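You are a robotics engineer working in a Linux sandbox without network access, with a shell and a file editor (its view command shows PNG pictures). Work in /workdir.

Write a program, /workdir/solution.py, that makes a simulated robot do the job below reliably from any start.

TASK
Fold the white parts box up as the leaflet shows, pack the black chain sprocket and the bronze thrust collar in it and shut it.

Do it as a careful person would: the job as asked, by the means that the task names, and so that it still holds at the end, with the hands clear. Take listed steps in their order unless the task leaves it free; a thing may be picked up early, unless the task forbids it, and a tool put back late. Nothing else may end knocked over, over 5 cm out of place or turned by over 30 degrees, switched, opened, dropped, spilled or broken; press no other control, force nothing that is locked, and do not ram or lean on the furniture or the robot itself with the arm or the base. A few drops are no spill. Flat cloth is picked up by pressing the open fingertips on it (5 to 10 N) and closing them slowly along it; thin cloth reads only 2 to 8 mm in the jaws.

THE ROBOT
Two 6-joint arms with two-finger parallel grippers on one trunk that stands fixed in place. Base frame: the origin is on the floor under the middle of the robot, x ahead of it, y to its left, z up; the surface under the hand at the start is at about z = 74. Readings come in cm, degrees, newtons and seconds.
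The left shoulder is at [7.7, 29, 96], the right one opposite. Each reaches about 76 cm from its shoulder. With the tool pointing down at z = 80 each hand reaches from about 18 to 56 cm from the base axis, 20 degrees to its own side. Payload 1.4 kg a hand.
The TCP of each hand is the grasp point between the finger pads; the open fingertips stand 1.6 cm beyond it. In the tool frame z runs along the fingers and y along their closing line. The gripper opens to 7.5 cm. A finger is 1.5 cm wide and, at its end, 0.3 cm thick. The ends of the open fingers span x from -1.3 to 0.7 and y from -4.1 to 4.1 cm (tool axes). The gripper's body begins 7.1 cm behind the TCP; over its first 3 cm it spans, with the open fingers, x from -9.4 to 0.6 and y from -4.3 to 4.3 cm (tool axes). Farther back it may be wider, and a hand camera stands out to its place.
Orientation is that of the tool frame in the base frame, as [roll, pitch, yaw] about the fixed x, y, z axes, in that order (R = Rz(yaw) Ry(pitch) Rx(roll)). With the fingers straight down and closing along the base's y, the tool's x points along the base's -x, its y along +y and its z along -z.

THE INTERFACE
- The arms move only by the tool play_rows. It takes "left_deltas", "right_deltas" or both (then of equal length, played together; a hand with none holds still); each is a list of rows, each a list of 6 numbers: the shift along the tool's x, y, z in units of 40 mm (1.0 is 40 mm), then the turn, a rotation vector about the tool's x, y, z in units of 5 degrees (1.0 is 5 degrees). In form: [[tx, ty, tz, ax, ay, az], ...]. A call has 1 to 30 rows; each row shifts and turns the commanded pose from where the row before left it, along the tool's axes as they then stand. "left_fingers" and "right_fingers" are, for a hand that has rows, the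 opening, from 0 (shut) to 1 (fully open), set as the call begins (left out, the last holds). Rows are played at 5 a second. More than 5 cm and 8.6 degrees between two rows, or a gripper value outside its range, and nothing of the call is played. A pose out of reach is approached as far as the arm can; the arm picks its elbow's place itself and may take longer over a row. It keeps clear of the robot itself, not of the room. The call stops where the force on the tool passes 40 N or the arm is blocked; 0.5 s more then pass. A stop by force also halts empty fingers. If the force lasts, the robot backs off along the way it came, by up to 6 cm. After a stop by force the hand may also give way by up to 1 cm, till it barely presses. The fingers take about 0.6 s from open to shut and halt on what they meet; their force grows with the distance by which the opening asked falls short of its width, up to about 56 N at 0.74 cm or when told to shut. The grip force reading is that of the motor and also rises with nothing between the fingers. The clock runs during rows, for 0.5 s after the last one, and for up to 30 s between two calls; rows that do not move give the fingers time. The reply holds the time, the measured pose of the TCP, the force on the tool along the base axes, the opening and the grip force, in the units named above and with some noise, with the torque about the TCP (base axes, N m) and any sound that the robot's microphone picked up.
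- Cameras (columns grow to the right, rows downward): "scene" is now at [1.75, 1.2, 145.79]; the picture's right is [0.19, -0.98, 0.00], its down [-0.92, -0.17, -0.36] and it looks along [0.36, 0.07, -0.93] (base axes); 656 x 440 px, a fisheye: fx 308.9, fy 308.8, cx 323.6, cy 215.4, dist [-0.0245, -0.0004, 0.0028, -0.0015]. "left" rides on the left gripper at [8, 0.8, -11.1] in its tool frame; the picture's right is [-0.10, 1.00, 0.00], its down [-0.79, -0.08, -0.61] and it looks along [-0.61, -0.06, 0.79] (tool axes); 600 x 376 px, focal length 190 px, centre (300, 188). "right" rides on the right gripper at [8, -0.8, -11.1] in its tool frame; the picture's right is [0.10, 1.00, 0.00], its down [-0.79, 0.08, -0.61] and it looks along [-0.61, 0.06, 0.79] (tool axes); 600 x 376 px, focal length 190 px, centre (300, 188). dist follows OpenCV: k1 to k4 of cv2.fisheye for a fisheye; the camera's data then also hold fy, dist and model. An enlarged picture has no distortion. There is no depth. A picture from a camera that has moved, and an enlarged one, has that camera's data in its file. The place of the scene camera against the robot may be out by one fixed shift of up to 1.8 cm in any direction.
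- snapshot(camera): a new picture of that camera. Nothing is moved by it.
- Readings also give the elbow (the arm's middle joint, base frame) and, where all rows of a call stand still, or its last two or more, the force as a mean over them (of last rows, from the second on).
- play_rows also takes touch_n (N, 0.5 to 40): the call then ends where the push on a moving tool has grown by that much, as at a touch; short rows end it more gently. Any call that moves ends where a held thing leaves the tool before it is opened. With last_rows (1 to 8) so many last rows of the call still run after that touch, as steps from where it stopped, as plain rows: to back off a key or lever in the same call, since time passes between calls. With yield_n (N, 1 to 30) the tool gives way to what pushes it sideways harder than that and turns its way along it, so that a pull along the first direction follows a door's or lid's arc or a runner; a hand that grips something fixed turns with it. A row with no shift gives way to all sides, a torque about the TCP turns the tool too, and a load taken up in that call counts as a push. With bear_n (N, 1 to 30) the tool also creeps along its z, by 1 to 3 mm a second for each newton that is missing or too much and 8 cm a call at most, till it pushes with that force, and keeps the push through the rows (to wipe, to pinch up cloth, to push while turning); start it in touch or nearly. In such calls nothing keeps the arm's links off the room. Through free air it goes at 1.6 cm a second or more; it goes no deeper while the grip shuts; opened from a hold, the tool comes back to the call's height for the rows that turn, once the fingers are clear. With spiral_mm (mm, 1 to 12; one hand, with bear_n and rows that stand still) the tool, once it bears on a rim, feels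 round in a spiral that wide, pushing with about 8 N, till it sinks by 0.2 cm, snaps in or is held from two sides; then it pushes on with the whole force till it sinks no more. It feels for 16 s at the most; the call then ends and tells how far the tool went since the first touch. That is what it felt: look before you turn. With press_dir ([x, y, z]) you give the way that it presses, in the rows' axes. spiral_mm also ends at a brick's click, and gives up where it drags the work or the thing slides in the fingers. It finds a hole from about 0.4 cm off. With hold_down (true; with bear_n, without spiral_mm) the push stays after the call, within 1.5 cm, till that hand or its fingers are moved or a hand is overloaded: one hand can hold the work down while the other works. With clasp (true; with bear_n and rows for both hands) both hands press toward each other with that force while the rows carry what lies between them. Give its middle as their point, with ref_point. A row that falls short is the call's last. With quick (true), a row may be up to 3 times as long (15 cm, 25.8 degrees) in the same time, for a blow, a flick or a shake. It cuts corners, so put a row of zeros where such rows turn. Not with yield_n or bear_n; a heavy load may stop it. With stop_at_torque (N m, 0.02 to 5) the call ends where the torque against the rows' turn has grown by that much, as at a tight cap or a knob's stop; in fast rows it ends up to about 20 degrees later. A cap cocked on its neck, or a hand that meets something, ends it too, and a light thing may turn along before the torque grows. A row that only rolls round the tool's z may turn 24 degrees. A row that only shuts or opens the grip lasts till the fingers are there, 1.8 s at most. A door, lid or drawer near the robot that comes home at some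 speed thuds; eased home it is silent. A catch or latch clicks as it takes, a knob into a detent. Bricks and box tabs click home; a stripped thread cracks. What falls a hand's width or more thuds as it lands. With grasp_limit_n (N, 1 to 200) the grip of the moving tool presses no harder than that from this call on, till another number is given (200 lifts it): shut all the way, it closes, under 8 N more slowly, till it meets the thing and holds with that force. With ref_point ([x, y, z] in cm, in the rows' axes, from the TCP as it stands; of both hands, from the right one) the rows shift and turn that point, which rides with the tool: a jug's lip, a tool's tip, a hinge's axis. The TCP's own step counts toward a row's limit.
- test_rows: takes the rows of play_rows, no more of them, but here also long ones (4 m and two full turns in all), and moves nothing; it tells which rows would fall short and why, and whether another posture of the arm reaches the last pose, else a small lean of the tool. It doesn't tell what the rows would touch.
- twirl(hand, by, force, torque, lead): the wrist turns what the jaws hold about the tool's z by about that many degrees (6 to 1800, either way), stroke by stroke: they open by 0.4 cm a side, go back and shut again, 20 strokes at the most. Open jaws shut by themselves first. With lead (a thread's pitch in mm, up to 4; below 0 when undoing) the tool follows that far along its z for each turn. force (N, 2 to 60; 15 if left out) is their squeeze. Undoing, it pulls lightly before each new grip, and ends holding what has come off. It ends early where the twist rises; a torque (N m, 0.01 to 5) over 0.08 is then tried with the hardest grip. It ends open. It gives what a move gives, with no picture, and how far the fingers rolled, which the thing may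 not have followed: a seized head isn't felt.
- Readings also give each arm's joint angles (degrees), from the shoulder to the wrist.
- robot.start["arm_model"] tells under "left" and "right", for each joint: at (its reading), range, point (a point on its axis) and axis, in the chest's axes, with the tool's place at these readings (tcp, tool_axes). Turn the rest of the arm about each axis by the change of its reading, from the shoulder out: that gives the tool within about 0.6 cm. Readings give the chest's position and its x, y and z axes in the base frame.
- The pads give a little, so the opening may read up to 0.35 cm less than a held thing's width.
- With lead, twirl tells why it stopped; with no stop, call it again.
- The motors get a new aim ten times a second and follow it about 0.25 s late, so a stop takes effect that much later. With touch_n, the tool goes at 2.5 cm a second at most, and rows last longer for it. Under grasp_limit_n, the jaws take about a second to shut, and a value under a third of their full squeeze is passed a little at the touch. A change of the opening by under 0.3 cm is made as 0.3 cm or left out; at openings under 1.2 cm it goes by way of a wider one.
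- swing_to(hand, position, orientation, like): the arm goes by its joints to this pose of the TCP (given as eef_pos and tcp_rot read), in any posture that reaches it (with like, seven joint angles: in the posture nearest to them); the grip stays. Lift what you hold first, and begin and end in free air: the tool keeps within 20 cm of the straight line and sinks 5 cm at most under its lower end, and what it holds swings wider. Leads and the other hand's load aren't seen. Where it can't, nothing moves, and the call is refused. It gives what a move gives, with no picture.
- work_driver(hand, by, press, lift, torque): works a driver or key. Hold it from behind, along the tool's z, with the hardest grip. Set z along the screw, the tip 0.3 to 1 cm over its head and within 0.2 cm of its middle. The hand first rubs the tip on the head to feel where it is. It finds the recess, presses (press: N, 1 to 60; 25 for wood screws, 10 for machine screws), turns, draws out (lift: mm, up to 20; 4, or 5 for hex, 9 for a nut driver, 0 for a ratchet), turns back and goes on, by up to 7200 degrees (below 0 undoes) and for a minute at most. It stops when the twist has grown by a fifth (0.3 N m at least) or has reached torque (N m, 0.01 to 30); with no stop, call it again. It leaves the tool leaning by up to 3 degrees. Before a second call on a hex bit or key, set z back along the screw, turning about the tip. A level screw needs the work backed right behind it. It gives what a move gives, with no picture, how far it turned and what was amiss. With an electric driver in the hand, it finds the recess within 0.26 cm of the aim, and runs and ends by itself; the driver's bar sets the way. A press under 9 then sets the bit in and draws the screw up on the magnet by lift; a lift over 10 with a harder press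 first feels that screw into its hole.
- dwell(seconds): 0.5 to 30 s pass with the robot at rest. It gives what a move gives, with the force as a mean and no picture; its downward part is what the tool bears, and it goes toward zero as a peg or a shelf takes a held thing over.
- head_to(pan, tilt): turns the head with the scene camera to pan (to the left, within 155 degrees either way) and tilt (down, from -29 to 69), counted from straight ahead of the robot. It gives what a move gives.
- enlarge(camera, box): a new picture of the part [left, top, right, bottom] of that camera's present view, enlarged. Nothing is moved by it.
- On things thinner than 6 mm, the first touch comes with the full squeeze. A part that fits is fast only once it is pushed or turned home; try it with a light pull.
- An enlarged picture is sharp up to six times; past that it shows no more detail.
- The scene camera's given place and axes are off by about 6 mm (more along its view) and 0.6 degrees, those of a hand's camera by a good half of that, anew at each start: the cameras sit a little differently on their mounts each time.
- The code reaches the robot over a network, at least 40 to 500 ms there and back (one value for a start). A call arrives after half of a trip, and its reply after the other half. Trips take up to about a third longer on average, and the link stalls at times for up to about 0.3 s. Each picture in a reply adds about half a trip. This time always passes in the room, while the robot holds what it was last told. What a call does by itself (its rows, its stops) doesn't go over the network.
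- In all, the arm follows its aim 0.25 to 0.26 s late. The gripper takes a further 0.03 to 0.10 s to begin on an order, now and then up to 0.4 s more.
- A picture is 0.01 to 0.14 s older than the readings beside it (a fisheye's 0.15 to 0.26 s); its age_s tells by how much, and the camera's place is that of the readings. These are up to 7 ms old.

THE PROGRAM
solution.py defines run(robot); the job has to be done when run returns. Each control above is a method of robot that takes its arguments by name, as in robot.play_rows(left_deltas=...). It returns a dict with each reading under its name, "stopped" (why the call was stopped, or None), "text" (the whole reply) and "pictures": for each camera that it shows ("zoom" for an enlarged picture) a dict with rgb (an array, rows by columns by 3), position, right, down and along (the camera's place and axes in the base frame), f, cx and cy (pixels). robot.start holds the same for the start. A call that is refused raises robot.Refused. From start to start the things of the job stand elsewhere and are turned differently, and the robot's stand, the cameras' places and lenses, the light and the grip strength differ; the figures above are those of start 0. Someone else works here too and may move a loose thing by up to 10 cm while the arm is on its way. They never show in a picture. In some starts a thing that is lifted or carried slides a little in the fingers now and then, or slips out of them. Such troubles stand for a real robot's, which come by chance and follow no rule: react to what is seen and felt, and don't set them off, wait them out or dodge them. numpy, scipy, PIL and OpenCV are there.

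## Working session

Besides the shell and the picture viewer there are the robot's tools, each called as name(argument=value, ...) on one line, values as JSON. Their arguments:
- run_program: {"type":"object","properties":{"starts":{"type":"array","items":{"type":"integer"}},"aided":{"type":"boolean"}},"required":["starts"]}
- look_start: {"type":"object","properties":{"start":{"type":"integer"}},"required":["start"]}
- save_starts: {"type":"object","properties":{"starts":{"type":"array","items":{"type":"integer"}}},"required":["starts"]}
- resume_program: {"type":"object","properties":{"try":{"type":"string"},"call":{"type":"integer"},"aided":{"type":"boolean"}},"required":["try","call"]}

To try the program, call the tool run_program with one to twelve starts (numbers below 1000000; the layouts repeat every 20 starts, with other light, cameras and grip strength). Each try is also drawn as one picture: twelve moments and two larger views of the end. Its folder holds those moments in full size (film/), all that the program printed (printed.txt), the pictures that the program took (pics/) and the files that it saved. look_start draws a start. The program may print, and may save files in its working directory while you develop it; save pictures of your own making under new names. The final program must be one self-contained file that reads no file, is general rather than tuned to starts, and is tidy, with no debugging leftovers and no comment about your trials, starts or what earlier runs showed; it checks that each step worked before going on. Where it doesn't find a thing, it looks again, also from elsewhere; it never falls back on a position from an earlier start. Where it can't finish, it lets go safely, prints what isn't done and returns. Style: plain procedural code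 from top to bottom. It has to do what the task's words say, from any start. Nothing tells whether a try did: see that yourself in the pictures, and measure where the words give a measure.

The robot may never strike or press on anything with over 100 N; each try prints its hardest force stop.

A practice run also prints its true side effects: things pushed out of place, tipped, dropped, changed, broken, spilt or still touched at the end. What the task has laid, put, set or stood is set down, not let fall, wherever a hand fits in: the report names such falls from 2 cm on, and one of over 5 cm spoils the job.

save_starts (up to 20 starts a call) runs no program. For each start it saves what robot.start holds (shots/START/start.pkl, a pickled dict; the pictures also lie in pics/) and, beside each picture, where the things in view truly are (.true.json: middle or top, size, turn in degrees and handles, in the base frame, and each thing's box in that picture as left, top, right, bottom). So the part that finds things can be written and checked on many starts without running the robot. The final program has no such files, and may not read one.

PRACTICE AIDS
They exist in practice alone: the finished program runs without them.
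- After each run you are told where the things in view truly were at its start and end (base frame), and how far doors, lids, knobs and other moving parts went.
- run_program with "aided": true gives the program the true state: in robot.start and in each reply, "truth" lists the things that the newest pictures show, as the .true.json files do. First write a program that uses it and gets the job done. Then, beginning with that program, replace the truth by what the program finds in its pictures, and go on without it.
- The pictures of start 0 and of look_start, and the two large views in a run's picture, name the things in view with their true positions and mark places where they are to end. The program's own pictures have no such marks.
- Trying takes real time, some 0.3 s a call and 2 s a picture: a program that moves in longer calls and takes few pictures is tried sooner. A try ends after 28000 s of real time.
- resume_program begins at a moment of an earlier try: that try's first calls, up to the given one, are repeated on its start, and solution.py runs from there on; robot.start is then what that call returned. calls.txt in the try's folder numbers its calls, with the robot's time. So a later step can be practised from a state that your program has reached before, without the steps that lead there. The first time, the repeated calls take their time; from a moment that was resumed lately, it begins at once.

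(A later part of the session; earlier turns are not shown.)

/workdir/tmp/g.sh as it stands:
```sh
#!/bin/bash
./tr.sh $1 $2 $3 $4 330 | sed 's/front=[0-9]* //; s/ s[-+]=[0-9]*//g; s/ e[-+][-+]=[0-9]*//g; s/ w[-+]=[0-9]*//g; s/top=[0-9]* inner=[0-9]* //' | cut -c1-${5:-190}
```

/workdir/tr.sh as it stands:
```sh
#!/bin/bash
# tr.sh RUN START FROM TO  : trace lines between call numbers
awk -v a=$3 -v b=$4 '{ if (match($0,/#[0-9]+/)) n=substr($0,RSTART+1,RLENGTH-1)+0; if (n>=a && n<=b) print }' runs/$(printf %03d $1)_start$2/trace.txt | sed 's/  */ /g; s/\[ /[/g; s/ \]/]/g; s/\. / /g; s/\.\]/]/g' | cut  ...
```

```bash
cd /workdir; bash tmp/g.sh 76 25 486 540 200; bash tmp/g.sh 76 27 502 560 200
```

```text
== 1023 #486 pack B[38.4, 1.7, 74.1],4,0
== 1023 #486 CHECKPOINT 13 B[38.4, 1.7, 74.1],4,0
#487 park:3 r [-14.8 -40.5 23.6] d [-0.3 0.1 0.2] F [4 -1 2] op 7.46 g 0 flap=56 B[38.4, 1.7, 74.1],4,0
#488 travel:9 l [-1.1 25 18] d [0.4 -0.1 0.4] F [-2 0 1] op 7.49 g 0 flap=56 B[38.4, 1.7, 74.1],4,0
 look 56 #489 l ok=True 335/0.89 dpose [2 -2.2] -2.6 {'top': -13.0, 'inner': 9.7, 'flap': -2.8} 0.1s flap=56 B[38.4, 1.7, 74.1],4,0
#490 travel:6 r [-9.8 -34.4 23.7] d [-0.5 0.1 0.2] F [3 -1 2] op 7.46 g 0 flap=56 B[38.4, 1.7, 74.1],4,0
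#491 travel:9 r [-1.2 -8 9] d [0 0.2 -0.1] F [-4 -0 1] op 0.00 g 44 flap=56 B[38.4, 1.7, 74.1],4,0
#492 touch_down:2 r [-1.2 -6.9 7.1] d [-0.1 0 0.1] F [0 -1 2] op 0.00 g 43 flap=56 B[38.4, 1.7, 74.1],4,0
#493 touch_down:3 r [-1.2 -6.9 6.1] d [-0.1 0.1 0.2] F [0 -2 15] op 0.00 g 42 flap=56 B[38.4, 1.7, 74.1],4,0
 look 57 #494 l ok=True 325/0.90 dpose [1.9 -2.2] -2.6 {'front': -4.1, 'top': -13.4, 'inner': 9.8, 'flap': -2.7, 's+': -2.0} 0.1s flap=56 B[38.4, 1.7, 74.1],4,0
#495 lift_lid:9 l [-1.1 29.1 2.2] d [-0.4 -0.1 -0.2] F [0 1 2] op 4.00 g 0 flap=56 B[38.4, 1.7, 74.1],4,0
#496 lift_lid:10 l [-1.1 29.1 2.2] d [-0.3 -0.1 -0.3] F [-2 3 4] op 0.26 g 31 flap=53 B[38.4, 1.7, 74.1],4,0
#497 lift_lid:11 l [-1.2 17.3 18.6] d [-0.2 0.5 0] F [-2 5 -1] op 0.26 g 31 lid=18 flap=65 B[38.6, 2.0, 74.2],3,0
#498 lift_lid:12 l [-1.2 17.3 18.6] d [-0.3 0.4 0] F [-3 4 -1] op 0.22 g 31 lid=18 flap=65 B[38.5, 2.1, 74.2],3,0
#499 lift_lid:13 l [-1.1 26.3 10.8] d [-1.4 0.4 -0.2] F [3 1 1] op 0.22 g 31 lid=6 flap=52 B[38.3, 2.2, 74.1],5,0
#500 lift_lid:14 l [-1.1 26.3 10.8] d [-0.2 0.1 -0] F [4 -0 -1] op 4.03 g 0 lid=5 flap=52 B[38.3, 2.2, 74.1],5,0
#501 lift_lid:15 l [-1.1 25 18] d [-0 -0.1 0] F [-4 0 -1] op 4.03 g 0 lid=5 flap=52 B[38.3, 2.2, 74.1],5,0
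 look 58 #502 l ok=True 297/0.88 dpose [1.9 -2.2] -2.5 {'front': -3.0, 'top': -13.7, 'inner': 9.8, 'lid': -3.4} 1.0s lid=5 flap=52 B[38.3, 2.2, 74.1],5,0
== 1066 #502 lift_lid lid l lid=5 flap=52 B[38.3, 2.2, 74.1],5,0
#503 swing_lid:5 l [-1.2 22.4 2.1] d [-0.7 -0.1 0] F [-1 4 4] op 0.00 g 41 back=18 lid=8 flap=72 B[38.4, 2.1, 74.1],4,0
#504 swing_lid:8 l [-1.2 17 9.3] d [-0.3 0.1 -0.1] F [2 2 -4] op 0.00 g 41 back=40 lid=13 flap=57 B[38.5, 2.1, 74.1],4,0
#505 swing_lid:8 l [-1.2 11.2 12.5] d [0 0.3 0.1] F [0 2 -4] op 0.00 g 41 back=66 lid=15 flap=56 B[38.5, 2.1, 74.1],4,0
#506 swing_lid:8 l [-1.2 6.5 12.6] d [0 0.1 -0] F [-2 2 -0] op 0.00 g 42 back=89 lid=14 flap=56 B[38.5, 2.1, 74.1],4,0
#507 swing_lid:8 l [-1.2 1.9 10.9] d [0.2 0.6 -0.1] F [-4 4 1] op 0.00 g 42 back=90 lid=49 flap=56 B[38.5, 2.1, 74.1],4,0
#508 swing_lid:8 l [-1.2 1.4 10.3] d [0.2 0.5 -0] F [-3 5 0] op 0.00 g 42 back=90 lid=55 flap=56 B[38.5, 2.1, 74.1],4,0
#509 swing_lid:10 r [-1.2 -7.1 6.9] d [-0.3 0.1 -0.1] F [-0 -0 -2] op 0.00 g 43 back=90 lid=56 flap=56 B[38.5, 2.1, 74.1],4,0
#510 swing_lid:11 r [-1.2 -12.5 10.5] d [-0.1 -0.1 -0.2] F [-0 1 -1] op 0.00 g 43 back=90 lid=56 flap=56 B[38.5, 2.0, 74.1],4,0
== 1086 #510 swing_lid lid l back=90 lid=56 flap=56 B[38.5, 2.0, 74.1],4,0
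 look 59 #511 r ok=True 80/0.73 dpose [1.7 -2.3] -3.1 {'front': -2.6, 'top': -13.7, 'inner': 9.9, 'back': -2.6, 'lid': 2.6, 'flap': -3.6, 'w+': -2.1} 0.8s back=90 lid=56 flap=56 B[38.5, 2.0, 74.1],4,0
 look 60 #512 r ok=True 82/0.75 dpose [1.7 -2.3] -3.3 {'front': -2.5, 'top': -13.7, 'inner': 9.9, 'back': -3.2, 'lid': 3.1, 'flap': -3.1, 'w+': -2.1} 0.6s back=90 lid=56 flap=56 B[38.5, 2.0, 74.1],4,0
#513 lower_lid:5 l [-1.2 0.8 9.1] d [0.2 0.5 -0] F [-3 4 2] op 0.00 g 42 back=90 lid=67 flap=56 B[38.5, 2.0, 74.1],4,0
 look 61 #514 r ok=True 80/0.64 dpose [1.7 -1.8] -3.1 {'front': -2.1, 'top': -13.7, 'inner': 9.9, 'back': -3.2, 'lid': 3.5, 'flap': -3.2, 'w+': -2.1} 0.6s back=90 lid=66 flap=56 B[38.5, 2.0, 74.1],4,0
#515 lower_lid:5 l [-1.2 0.4 9.3] d [0.3 0.2 -0.1] F [-1 1 -2] op 0.00 g 41 back=90 lid=65 flap=56 B[38.5, 2.0, 74.1],4,0
#516 push_flap:3 r [-1.2 -7.1 7.9] d [-0.1 -0 0.3] F [1 -2 3] op 0.00 g 43 back=86 lid=74 flap=78 B[38.6, 2.7, 74.1],2,0
#517 push_flap:7 r [-1.1 -6.1 7.2] d [-0.2 -0 0.4] F [-5 -3 1] op 0.00 g 44 back=86 lid=76 flap=78 B[38.7, 3.8, 74.1],1,0
#518 lower_lid:5 l [-1.2 0.2 8.8] d [0.3 0 0.3] F [-3 3 3] op 0.00 g 41 back=86 lid=78 flap=76 B[38.7, 3.8, 74.1],1,0
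#519 push_flap:7 r [-1.1 -6.2 6.7] d [-0.1 -0.1 0.3] F [0 0 3] op 0.00 g 43 back=87 lid=80 flap=70 B[38.7, 3.9, 74.1],1,0
#520 lower_lid:5 l [-1.1 -0 8.4] d [0.2 0.1 0] F [-1 1 2] op 0.00 g 42 back=87 lid=82 flap=66 B[38.7, 3.9, 74.1],1,0
#521 push_flap:7 r [-1.1 -6.8 6.6] d [-0.3 -0 0.1] F [-0 1 3] op 0.00 g 43 back=87 lid=82 flap=59 B[38.7, 3.9, 74.1],1,0
#522 lower_lid:5 l [-1.1 -0.2 7.9] d [0.1 0 0.1] F [1 2 3] op 0.00 g 42 back=89 lid=82 flap=57 B[38.7, 3.9, 74.1],1,0
#523 push_flap:9 r [-1.2 -12.5 10.5] d [-0.1 -0.1 -0.2] F [-0 -0 -2] op 0.00 g 44 back=89 lid=82 flap=57 B[38.7, 3.9, 74.1],1,0
#524 lower_lid:5 l [-1.1 -0.4 7.4] d [0.1 0 0.1] F [1 1 3] op 0.00 g 41 back=90 lid=84 flap=52 B[38.7, 3.9, 74.1],1,0
 look 62 #525 r ok=False 0/0.00 dpose [1.5 -3.7] -0.1 {'front': -2.1, 'top': -13.7, 'inner': 9.8, 'back': -2.7, 'flap': 37.7} 0.9s back=90 lid=84 flap=52 B[38.7, 3.9, 74.1],1,0
PRINT #525 the lid isn't seen; trying again
#526 let_go:10 r [-1.2 -12.5 10.5] d [-0.1 -0.2 -0.1] F [1 0 -2] op 2.50 g 0 back=90 lid=84 flap=52 B[38.7, 3.9, 74.1],1,0
#527 let_go:11 r [-0.4 -14.8 13.6] d [-0.2 -0.1 -0.3] F [-0 1 -3] op 2.50 g 0 back=90 lid=84 flap=52 B[38.7, 3.9, 74.1],1,0
#528 rise:5 r [-0.4 -14.8 21] d [0.1 -0.2 -0.3] F [0 0 -2] op 2.50 g 0 back=90 lid=84 flap=52 B[38.7, 3.9, 74.1],1,0
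#529 park:3 r [-10.2 -35.1 23.7] d [0 -0.2 0.1] F [3 -0 2] op 2.50 g 0 back=90 lid=84 flap=51 B[38.7, 3.9, 74.1],1,0
#531 let_go:10 l [-1 -0.4 7.4] d [0.2 -0.7 0.6] F [-2 1 3] op 2.50 g 0 back=88 lid=88 flap=34 B[38.7, 3.9, 74.1],1,0
#532 let_go:11 l [-2.9 1.8 10.2] d [0.4 -0.4 0.6] F [2 -4 -1] op 2.50 g 0 back=85 lid=68 flap=45 B[38.7, 3.9, 74.1],1,0
#533 rise:5 l [-2.9 1.8 21] d [0.5 -0.3 1] F [0 -2 -3] op 2.50 g 0 back=52 lid=53 flap=46 B[38.7, 3.9, 74.1],1,0
#534 park:3 l [-6.9 33.3 23.9] d [-0.3 0.2 0.1] F [0 -1 -2] op 2.50 g 0 back=34 lid=38 flap=48 B[38.7, 3.9, 74.1],1,0
== 1127 #535 let_go back=34 lid=38 flap=48 B[38.7, 3.9, 74.1],1,0
 look 63 #537 s ok=True 169/0.79 dpose [0.7 -1.1] -0.9 {'top': -13.8, 'inner': 9.8, 'flap': 3.6, 'e-+': 4.4, 'e++': 3.6} 16.8s back=34 lid=38 flap=48 B[38.7, 3.9, 74.1],1,0
#538 travel:9 l [-1.1 25 18] d [0.8 -0.3 0.7] F [1 0 1] op 7.49 g 0 back=34 lid=38 flap=48 B[38.7, 3.9, 74.1],1,0
 look 64 #539 l ok=True 144/0.72 dpose [1.8 -2.2] -2.9 {'top': -14.2, 'inner': 9.8, 'back': 7.7, 'lid': -11.2, 'flap': 3.5, 'e-+': 4.2, 'e++': 3.6} 2.4s back=34 lid=38 flap=48 B[38.7, 3.9, 74.1],1,0
#540 travel:6 r [-7.3 -37.2 23.7] d [-0.2 0.1 -0.2] F [-4 -1 -2] op 2.50 g 0 back=34 lid=38 flap=48 B[38.7, 3.9, 74.1],1,0
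== 1139 #502 pack B[34.0, 2.1, 74.1],-10,0
== 1139 #502 CHECKPOINT 13 B[34.0, 2.1, 74.1],-10,0
#503 park:3 r [0.2 -42.4 23.6] d [-0.2 -0.2 0.3] F [4 -0 2] op 7.48 g 0 flap=58 B[34.0, 2.1, 74.1],-10,0
#504 travel:9 l [-1.2 25 18] d [-0 -0.3 -0.5] F [0 -0 2] op 7.50 g 0 flap=58 B[34.0, 2.1, 74.1],-10,0
 look 57 #505 l ok=True 335/0.86 dpose [0.6 1] 1.8 {'top': -2.3, 'inner': 2.6} 0.1s flap=58 B[34.0, 2.1, 74.1],-10,0
#506 travel:6 r [5.7 -36.5 23.8] d [-0.3 -0.2 0.1] F [2 -1 0] op 7.48 g 0 flap=58 B[34.0, 2.1, 74.1],-10,0
#507 travel:9 r [-1.2 -8 9] d [-0.2 -0.1 -0.2] F [-0 0 3] op 0.00 g 44 flap=58 B[34.0, 2.1, 74.1],-10,0
#508 touch_down:2 r [-1.2 -6.9 7.1] d [0 0 -0.1] F [-3 -2 2] op 0.00 g 44 flap=58 B[34.0, 2.1, 74.1],-10,0
#509 touch_down:3 r [-1.2 -6.9 6.1] d [0.2 -0.3 -0] F [-2 -6 20] op 0.00 g 44 flap=58 B[34.0, 2.1, 74.1],-10,0
 look 58 #510 l ok=True 327/0.86 dpose [0.7 1] 1.8 {'top': -2.4, 'inner': 2.6} 0.1s flap=58 B[34.0, 2.1, 74.1],-10,0
#511 lift_lid:9 l [-1.2 28.9 2.4] d [-0.4 0.2 -0.5] F [0 1 2] op 4.00 g 0 flap=58 B[34.0, 2.1, 74.1],-10,0
#512 lift_lid:10 l [-1.2 28.9 2.4] d [-0.3 -0.1 -0.3] F [-1 3 6] op 0.25 g 30 flap=56 B[34.0, 2.1, 74.1],-10,0
#513 lift_lid:11 l [-1.2 17.4 18.6] d [0.1 0.4 -0.1] F [-2 5 -0] op 0.25 g 30 lid=14 flap=66 B[34.1, 2.5, 74.1],-11,0
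#514 lift_lid:12 l [-1.2 17.4 18.6] d [0 0.4 -0] F [-3 5 0] op 0.25 g 29 lid=13 flap=66 B[34.1, 2.5, 74.1],-11,0
#515 lift_lid:13 l [-1.2 26.2 10.8] d [-0.6 0.7 -0.5] F [1 1 3] op 0.25 g 29 flap=59 B[34.1, 2.6, 74.1],-10,0
#516 lift_lid:14 l [-1.2 26.2 10.8] d [-0.3 0.3 -0.5] F [-1 0 2] op 4.03 g 0 flap=59 B[34.1, 2.6, 74.1],-10,0
#517 lift_lid:15 l [-1.2 25 18] d [-0.1 0.2 -0.3] F [-4 1 -2] op 4.03 g 0 flap=59 B[34.1, 2.6, 74.1],-10,0
 look 59 #518 l ok=True 278/0.79 dpose [0.7 1.1] 2.1 {'top': -2.5, 'inner': 2.6} 2.5s flap=59 B[34.1, 2.6, 74.1],-10,0
== 1184 #518 lift_lid lid l flap=59 B[34.1, 2.6, 74.1],-10,0
#519 swing_lid:5 l [-1.2 22.5 1.6] d [-0.3 0.8 -0.3] F [-2 5 4] op 0.00 g 40 back=19 flap=78 B[34.2, 2.6, 74.1],-11,0
#520 swing_lid:8 l [-1.2 17 9.3] d [-0 0.4 0] F [1 4 -1] op 0.00 g 40 back=43 lid=8 flap=62 B[34.2, 2.6, 74.1],-11,0
#521 swing_lid:8 l [-1.2 11.2 12.5] d [0 0.3 -0.4] F [3 2 -3] op 0.00 g 40 back=70 lid=8 flap=58 B[34.3, 2.5, 74.1],-12,0
#522 swing_lid:8 l [-1.2 6.5 12.6] d [0.2 0.4 -0.2] F [-1 2 -3] op 0.00 g 40 back=90 lid=10 flap=58 B[34.3, 2.5, 74.1],-12,0
#523 swing_lid:8 l [-1.2 1.9 10.8] d [0.1 0.5 -0.5] F [-4 4 2] op 0.00 g 40 back=90 lid=53 flap=58 B[34.3, 2.5, 74.1],-12,0
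#524 swing_lid:8 l [-1.2 1.4 10.2] d [0.1 0.4 -0.4] F [-3 4 1] op 0.00 g 40 back=90 lid=60 flap=58 B[34.3, 2.5, 74.1],-12,0
#525 swing_lid:10 r [-1.2 -7.1 6.9] d [-0.1 -0.1 -0.6] F [0 -1 -4] op 0.00 g 44 back=90 lid=60 flap=58 B[34.3, 2.5, 74.1],-12,0
#526 swing_lid:11 r [-1.2 -12.5 10.5] d [0.3 -0.1 0.1] F [-0 1 -3] op 0.00 g 44 back=90 lid=60 flap=56 B[34.3, 2.5, 74.1],-12,0
== 1207 #526 swing_lid lid l back=90 lid=60 flap=56 B[34.3, 2.5, 74.1],-12,0
 look 60 #527 r ok=True 119/0.91 dpose [0.5 1] 2.6 {'top': -2.5, 'inner': 2.5} 0.4s back=90 lid=60 flap=56 B[34.3, 2.5, 74.1],-12,0
 look 61 #528 r ok=True 121/0.92 dpose [0.6 1] 2.4 {'top': -2.5, 'inner': 2.4} 0.3s back=90 lid=60 flap=56 B[34.3, 2.5, 74.1],-12,0
#529 lower_lid:5 l [-1.3 1.2 9.6] d [0.1 0.5 -0.3] F [0 1 4] op 0.00 g 40 back=90 lid=65 flap=56 B[34.3, 2.5, 74.1],-12,0
 look 62 #530 r ok=True 114/0.86 dpose [0.6 1] 2.4 {'top': -2.5, 'inner': 2.4} 0.3s back=90 lid=66 flap=56 B[34.3, 2.5, 74.1],-12,0
#531 lower_lid:5 l [-1.3 1.2 9.5] d [0.1 0.5 -0.3] F [-0 2 4] op 0.00 g 40 back=90 lid=67 flap=56 B[34.3, 2.5, 74.1],-12,0
#532 push_flap:3 r [-1.2 -7.2 7.9] d [-0 -0.1 -0.1] F [-3 -3 3] op 0.00 g 44 back=86 lid=74 flap=81 B[34.3, 2.5, 74.1],-11,0
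#533 push_flap:7 r [-1.2 -6 7.6] d [0.1 -0.6 -0.3] F [-4 -4 2] op 0.00 g 44 back=86 lid=74 flap=97 B[34.3, 2.5, 74.1],-12,0
#534 lower_lid:5 l [-1.3 1 9.1] d [-0 0.4 -0.5] F [1 1 4] op 0.00 g 40 back=86 lid=77 flap=94 B[34.3, 2.7, 74.1],-12,0
#535 push_flap:7 r [-1.2 -6.1 7.1] d [0.2 -0.5 -0.3] F [0 0 3] op 0.00 g 44 back=86 lid=77 flap=94 B[34.3, 2.7, 74.1],-12,0
#536 lower_lid:5 l [-1.3 0.8 8.7] d [-0 0.4 -0.5] F [1 1 5] op 0.00 g 40 back=87 lid=80 flap=94 B[34.3, 2.7, 74.1],-12,0
#537 push_flap:7 r [-1.2 -6.7 7] d [-0.2 -0.1 -0.3] F [3 1 -3] op 0.00 g 43 back=87 lid=80 flap=94 B[34.3, 2.7, 74.1],-12,0
#538 lower_lid:5 l [-1.3 0.7 8.3] d [-0 0.4 -0.5] F [1 1 3] op 0.00 g 39 back=87 lid=83 flap=93 B[34.3, 2.7, 74.1],-12,0
#539 push_flap:9 r [-1.2 -12.5 10.5] d [0.1 -0 0.2] F [0 2 -3] op 0.00 g 44 back=87 lid=83 flap=93 B[34.3, 2.7, 74.1],-12,0
#540 lower_lid:5 l [-1.3 0.5 7.8] d [-0 0.5 -0.4] F [1 1 4] op 0.00 g 40 back=87 lid=86 flap=92 B[34.3, 2.7, 74.1],-12,0
 look 63 #541 r ok=True 104/0.80 dpose [0.5 0.9] 2.5 {'front': 2.1, 'top': -2.5, 'inner': 2.4, 'flap': -2.1} 0.3s back=87 lid=86 flap=92 B[34.3, 2.7, 74.1],-12,0
#542 flap_is_in:4 r [-1.2 -9.5 12] d [-0.2 -0.1 -0.1] F [-0 -0 -3] op 0.00 g 44 back=87 lid=86 flap=92 B[34.3, 2.7, 74.1],-12,0
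 look 64 #543 r ok=True 124/0.90 dpose [0.5 0.9] 2.4 {'top': -2.5, 'inner': 2.5, 'flap': -15.8} 0.3s back=87 lid=86 flap=92 B[34.3, 2.7, 74.1],-12,0
#544 flap_is_in:6 r [-1.2 -12.5 10.5] d [0.1 -0.2 -0.1] F [-1 0 2] op 0.00 g 44 back=87 lid=86 flap=92 B[34.3, 2.7, 74.1],-12,0
== 1237 #544 tuck_flap lid l back=87 lid=86 flap=92 B[34.3, 2.7, 74.1],-12,0
#545 lower_lid:5 l [-1.2 0.2 6.9] d [-0 0.4 -0.4] F [0 2 5] op 0.00 g 40 back=89 lid=91 flap=89 B[34.3, 2.7, 74.1],-12,0
#546 press_home:6 l [-1.2 0.2 6.9] d [-0.1 0.3 -0.6] F [1 1 4] op 0.00 g 40 back=88 lid=94 flap=86 B[34.3, 2.7, 74.1],-12,0
#547 press_home:7 l [-1.2 0.2 9.3] d [-0 0 -0.3] F [-0 0 -4] op 0.00 g 40 back=88 lid=94 flap=86 B[34.3, 2.7, 74.1],-12,0
 look 65 #548 r ok=True 96/0.89 dpose [0.6 0.8] 2.2 {'front': 2.4, 'top': -2.5, 'inner': 2.5, 'flap': 4.4} 0.4s back=88 lid=94 flap=86 B[34.3, 2.7, 74.1],-12,0
#549 press_home:10 l [-1.2 2.2 14.9] d [0 0.2 0.1] F [-0 -1 -3] op 0.00 g 40 back=88 lid=94 flap=86 B[34.3, 2.7, 74.1],-12,0
 look 66 #550 r ok=True 102/0.85 dpose [0.6 0.8] 2.4 {'front': 2.2, 'top': -2.5, 'inner': 2.5, 'flap': 4.4, 's-': 3.0} 0.3s back=88 lid=94 flap=86 B[34.3, 2.7, 74.1],-12,0
== 1253 #550 press_home lid l back=88 lid=94 flap=86 B[34.3, 2.7, 74.1],-12,0
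== 1253 #550 shut_lid back=88 lid=94 flap=86 B[34.3, 2.7, 74.1],-12,0
== 1253 #550 CHECKPOINT 14 back=88 lid=94 flap=86 B[34.3, 2.7, 74.1],-12,0
#551 park:3 l [-11.9 30.2 23.5] d [-0.4 0.1 -0.3] F [1 1 -2] op 0.00 g 40 lid=94 flap=86 B[34.3, 2.7, 74.1],-12,0
#553 let_go:10 r [-1.4 -12.4 10.5] d [0.1 -0.3 -0.2] F [-0 -0 2] op 2.49 g 0 lid=94 flap=86 B[34.3, 2.7, 74.1],-12,0
#554 let_go:11 r [-1.3 -12.7 10.9] d [0.3 -0 0.3] F [-0 0 -2] op 2.49 g 0 lid=94 flap=86 B[34.3, 2.7, 74.1],-12,0
#555 rise:5 r [-1.3 -12.7 12] d [0.3 -0 0.2] F [-0 1 -3] op 2.49 g 0 lid=94 flap=86 B[34.3, 2.7, 74.1],-12,0
#556 park:3 r [5.7 -36.7 23.8] d [0 -0.6 0.4] F [1 -1 -3] op 2.49 g 0 back=88 lid=94 flap=86 B[34.3, 2.7, 74.1],-12,0
== 1268 #557 let_go back=88 lid=94 flap=86 B[34.3, 2.7, 74.1],-12,0
== 1269 #559 end back=88 lid=94 flap=86 B[34.3, 2.7, 74.1],-12,0
PRINT #559 1269 #559 end back=88 lid=94 flap=86 B[34.3, 2.7, 74.1],-12,0
PRINT #559 real 1573
```

```bash
cd /workdir; for d in runs/076_start*; do echo $d; grep -E "push_flap:(3|7)|swing_lid:11" $d/trace.txt | head -4 | sed 's/  */ /g; s/front=[0-9]* //; s/ s[-+]=[0-9]*//g; s/ e[-+][-+]=[0-9]*//g; s/top=[0-9]* inner=[0-9]* //; s/op 0.00 g [0-9]* //' | cut -c1-150; done; grep -i -E "kg|mass|weight" shots/0/*.json | head -3
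```

```text
runs/076_start11
#648 swing_lid:11 r [ -1.2 -12.5 10.5] d [0.2 0. 0.1] F [ 0. 0. -3.] back=90 lid=48 flap=55 w-=89 w+=95 B[34.2, 0.1, 74.1],-12,0
#654 push_flap:3 r [-1.2 -7.4 7.9] d [-0.4 -0.2 -0.1] F [-4. -2. 2.] back=86 lid=74 flap=79 w-=89 w+=95 B[34.1, -0.2, 74.1],-11,0
#655 push_flap:7 r [-0.8 -5.9 7.6] d [-0.1 -0.6 -0.4] F [-3. -3. 2.] back=86 lid=74 flap=97 w-=89 w+=95 B[34.2, 0.0, 74.1],-11,0
#657 push_flap:7 r [-0.8 -6. 7.1] d [-0.1 -0.4 -0.4] F [ 1. -1. 2.] back=86 lid=79 flap=94 w-=89 w+=95 B[34.1, 0.2, 74.1],-11,0
runs/076_start18
#687 swing_lid:11 l [ 1.2 -12.5 10.5] d [-0. -0.1 -0. ] F [-0. 1. -2.] back=90 lid=55 flap=60 w-=91 w+=93 B[41.1, 3.0, 74.1],175,0
#693 push_flap:3 l [ 1.2 -7.2 7.9] d [-0.1 -0.3 0.1] F [ 0. -1. 2.] back=86 lid=74 flap=80 w-=91 w+=93 B[41.1, 3.0, 74.1],175,0
#694 push_flap:7 l [ 1.3 -5.8 7.4] d [-0. -0.3 -0.1] F [ 2. -2. 3.] back=86 lid=75 flap=88 w-=91 w+=93 B[41.0, 1.9, 74.1],175,0
#696 push_flap:7 l [ 1.3 -5.9 6.9] d [-0.2 -0.4 -0.1] F [-0. -1. 3.] back=88 lid=73 flap=90 w-=91 w+=93 B[41.0, 1.9, 74.1],175,0
runs/076_start19
#522 swing_lid:11 r [ -1.2 -12.5 10.5] d [ 0. 0. -0.1] F [-0. 2. -2.] back=90 lid=56 flap=58 w-=92 w+=93 B[42.2, -1.5, 74.1],3,0
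#528 push_flap:3 r [-1.2 -7.4 7.9] d [-0. -0.5 0.1] F [-0. -3. 3.] back=86 lid=74 flap=78 w-=92 w+=92 B[42.2, -1.5, 74.1],3,0
#529 push_flap:7 r [-1.2 -5.6 7.4] d [ 0.2 -1. -0.2] F [ 0. -4. 3.] back=86 lid=75 flap=90 w-=92 w+=92 B[42.2, -0.7, 74.1],3,0
#531 push_flap:7 r [-1.2 -5.7 6.9] d [ 0.2 -0.9 -0.2] F [-0. -2. 3.] back=87 lid=74 flap=91 w-=92 w+=92 B[42.2, -0.6, 74.1],3,0
runs/076_start20
runs/076_start22
runs/076_start25
#510 swing_lid:11 r [ -1.2 -12.5 10.5] d [-0.1 -0.1 -0.2] F [-0. 1. -1.] back=90 lid=56 flap=56 w-=93 w+=94 B[38.5, 2.0, 74.1],4,0
#516 push_flap:3 r [-1.2 -7.1 7.9] d [-0.1 -0. 0.3] F [ 1. -2. 3.] back=86 lid=74 flap=78 w-=93 w+=94 B[38.6, 2.7, 74.1],2,0
#517 push_flap:7 r [-1.1 -6.1 7.2] d [-0.2 -0. 0.4] F [-5. -3. 1.] back=86 lid=76 flap=78 w-=93 w+=94 B[38.7, 3.8, 74.1],1,0
#519 push_flap:7 r [-1.1 -6.2 6.7] d [-0.1 -0.1 0.3] F [0. 0. 3.] back=87 lid=80 flap=70 w-=93 w+=94 B[38.7, 3.9, 74.1],1,0
runs/076_start27
#526 swing_lid:11 r [ -1.2 -12.5 10.5] d [ 0.3 -0.1 0.1] F [-0. 1. -3.] back=90 lid=60 flap=56 w-=91 w+=93 B[34.3, 2.5, 74.1],-12,0
#532 push_flap:3 r [-1.2 -7.2 7.9] d [-0. -0.1 -0.1] F [-3. -3. 3.] back=86 lid=74 flap=81 w-=91 w+=93 B[34.3, 2.5, 74.1],-11,0
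#533 push_flap:7 r [-1.2 -6. 7.6] d [ 0.1 -0.6 -0.3] F [-4. -4. 2.] back=86 lid=74 flap=97 w-=91 w+=93 B[34.3, 2.5, 74.1],-12,0
#535 push_flap:7 r [-1.2 -6.1 7.1] d [ 0.2 -0.5 -0.3] F [0. 0. 3.] back=86 lid=77 flap=94 w-=90 w+=93 B[34.3, 2.7, 74.1],-12,0
runs/076_start28
runs/076_start29
runs/076_start30
#697 swing_lid:11 r [ -1.2 -12.5 10.5] d [-0.2 0.1 -0.1] F [-0. 1. -3.] back=90 lid=58 flap=56 w-=91 w+=96 B[40.1, 3.3, 74.1],6,0
#703 push_flap:3 r [-1.2 -7.3 7.9] d [ 0. -0.4 0.2] F [ 0. -2. 3.] back=86 lid=72 flap=74 w-=91 w+=96 B[40.1, 3.3, 74.1],6,0
#704 push_flap:7 r [-1.2 -5.7 7.3] d [ 0.2 -0.6 0.1] F [-4. -3. 2.] back=86 lid=74 flap=90 w-=91 w+=96 B[39.9, 4.0, 74.1],5,0
#706 push_flap:7 r [-1.2 -5.8 6.8] d [ 0.1 -0.6 0.1] F [ 0. -1. 2.] back=86 lid=75 flap=89 w-=91 w+=96 B[39.9, 4.0, 74.1],5,0
runs/076_start33
runs/076_start35grep: shots/0/*.json: No such file or directory
```

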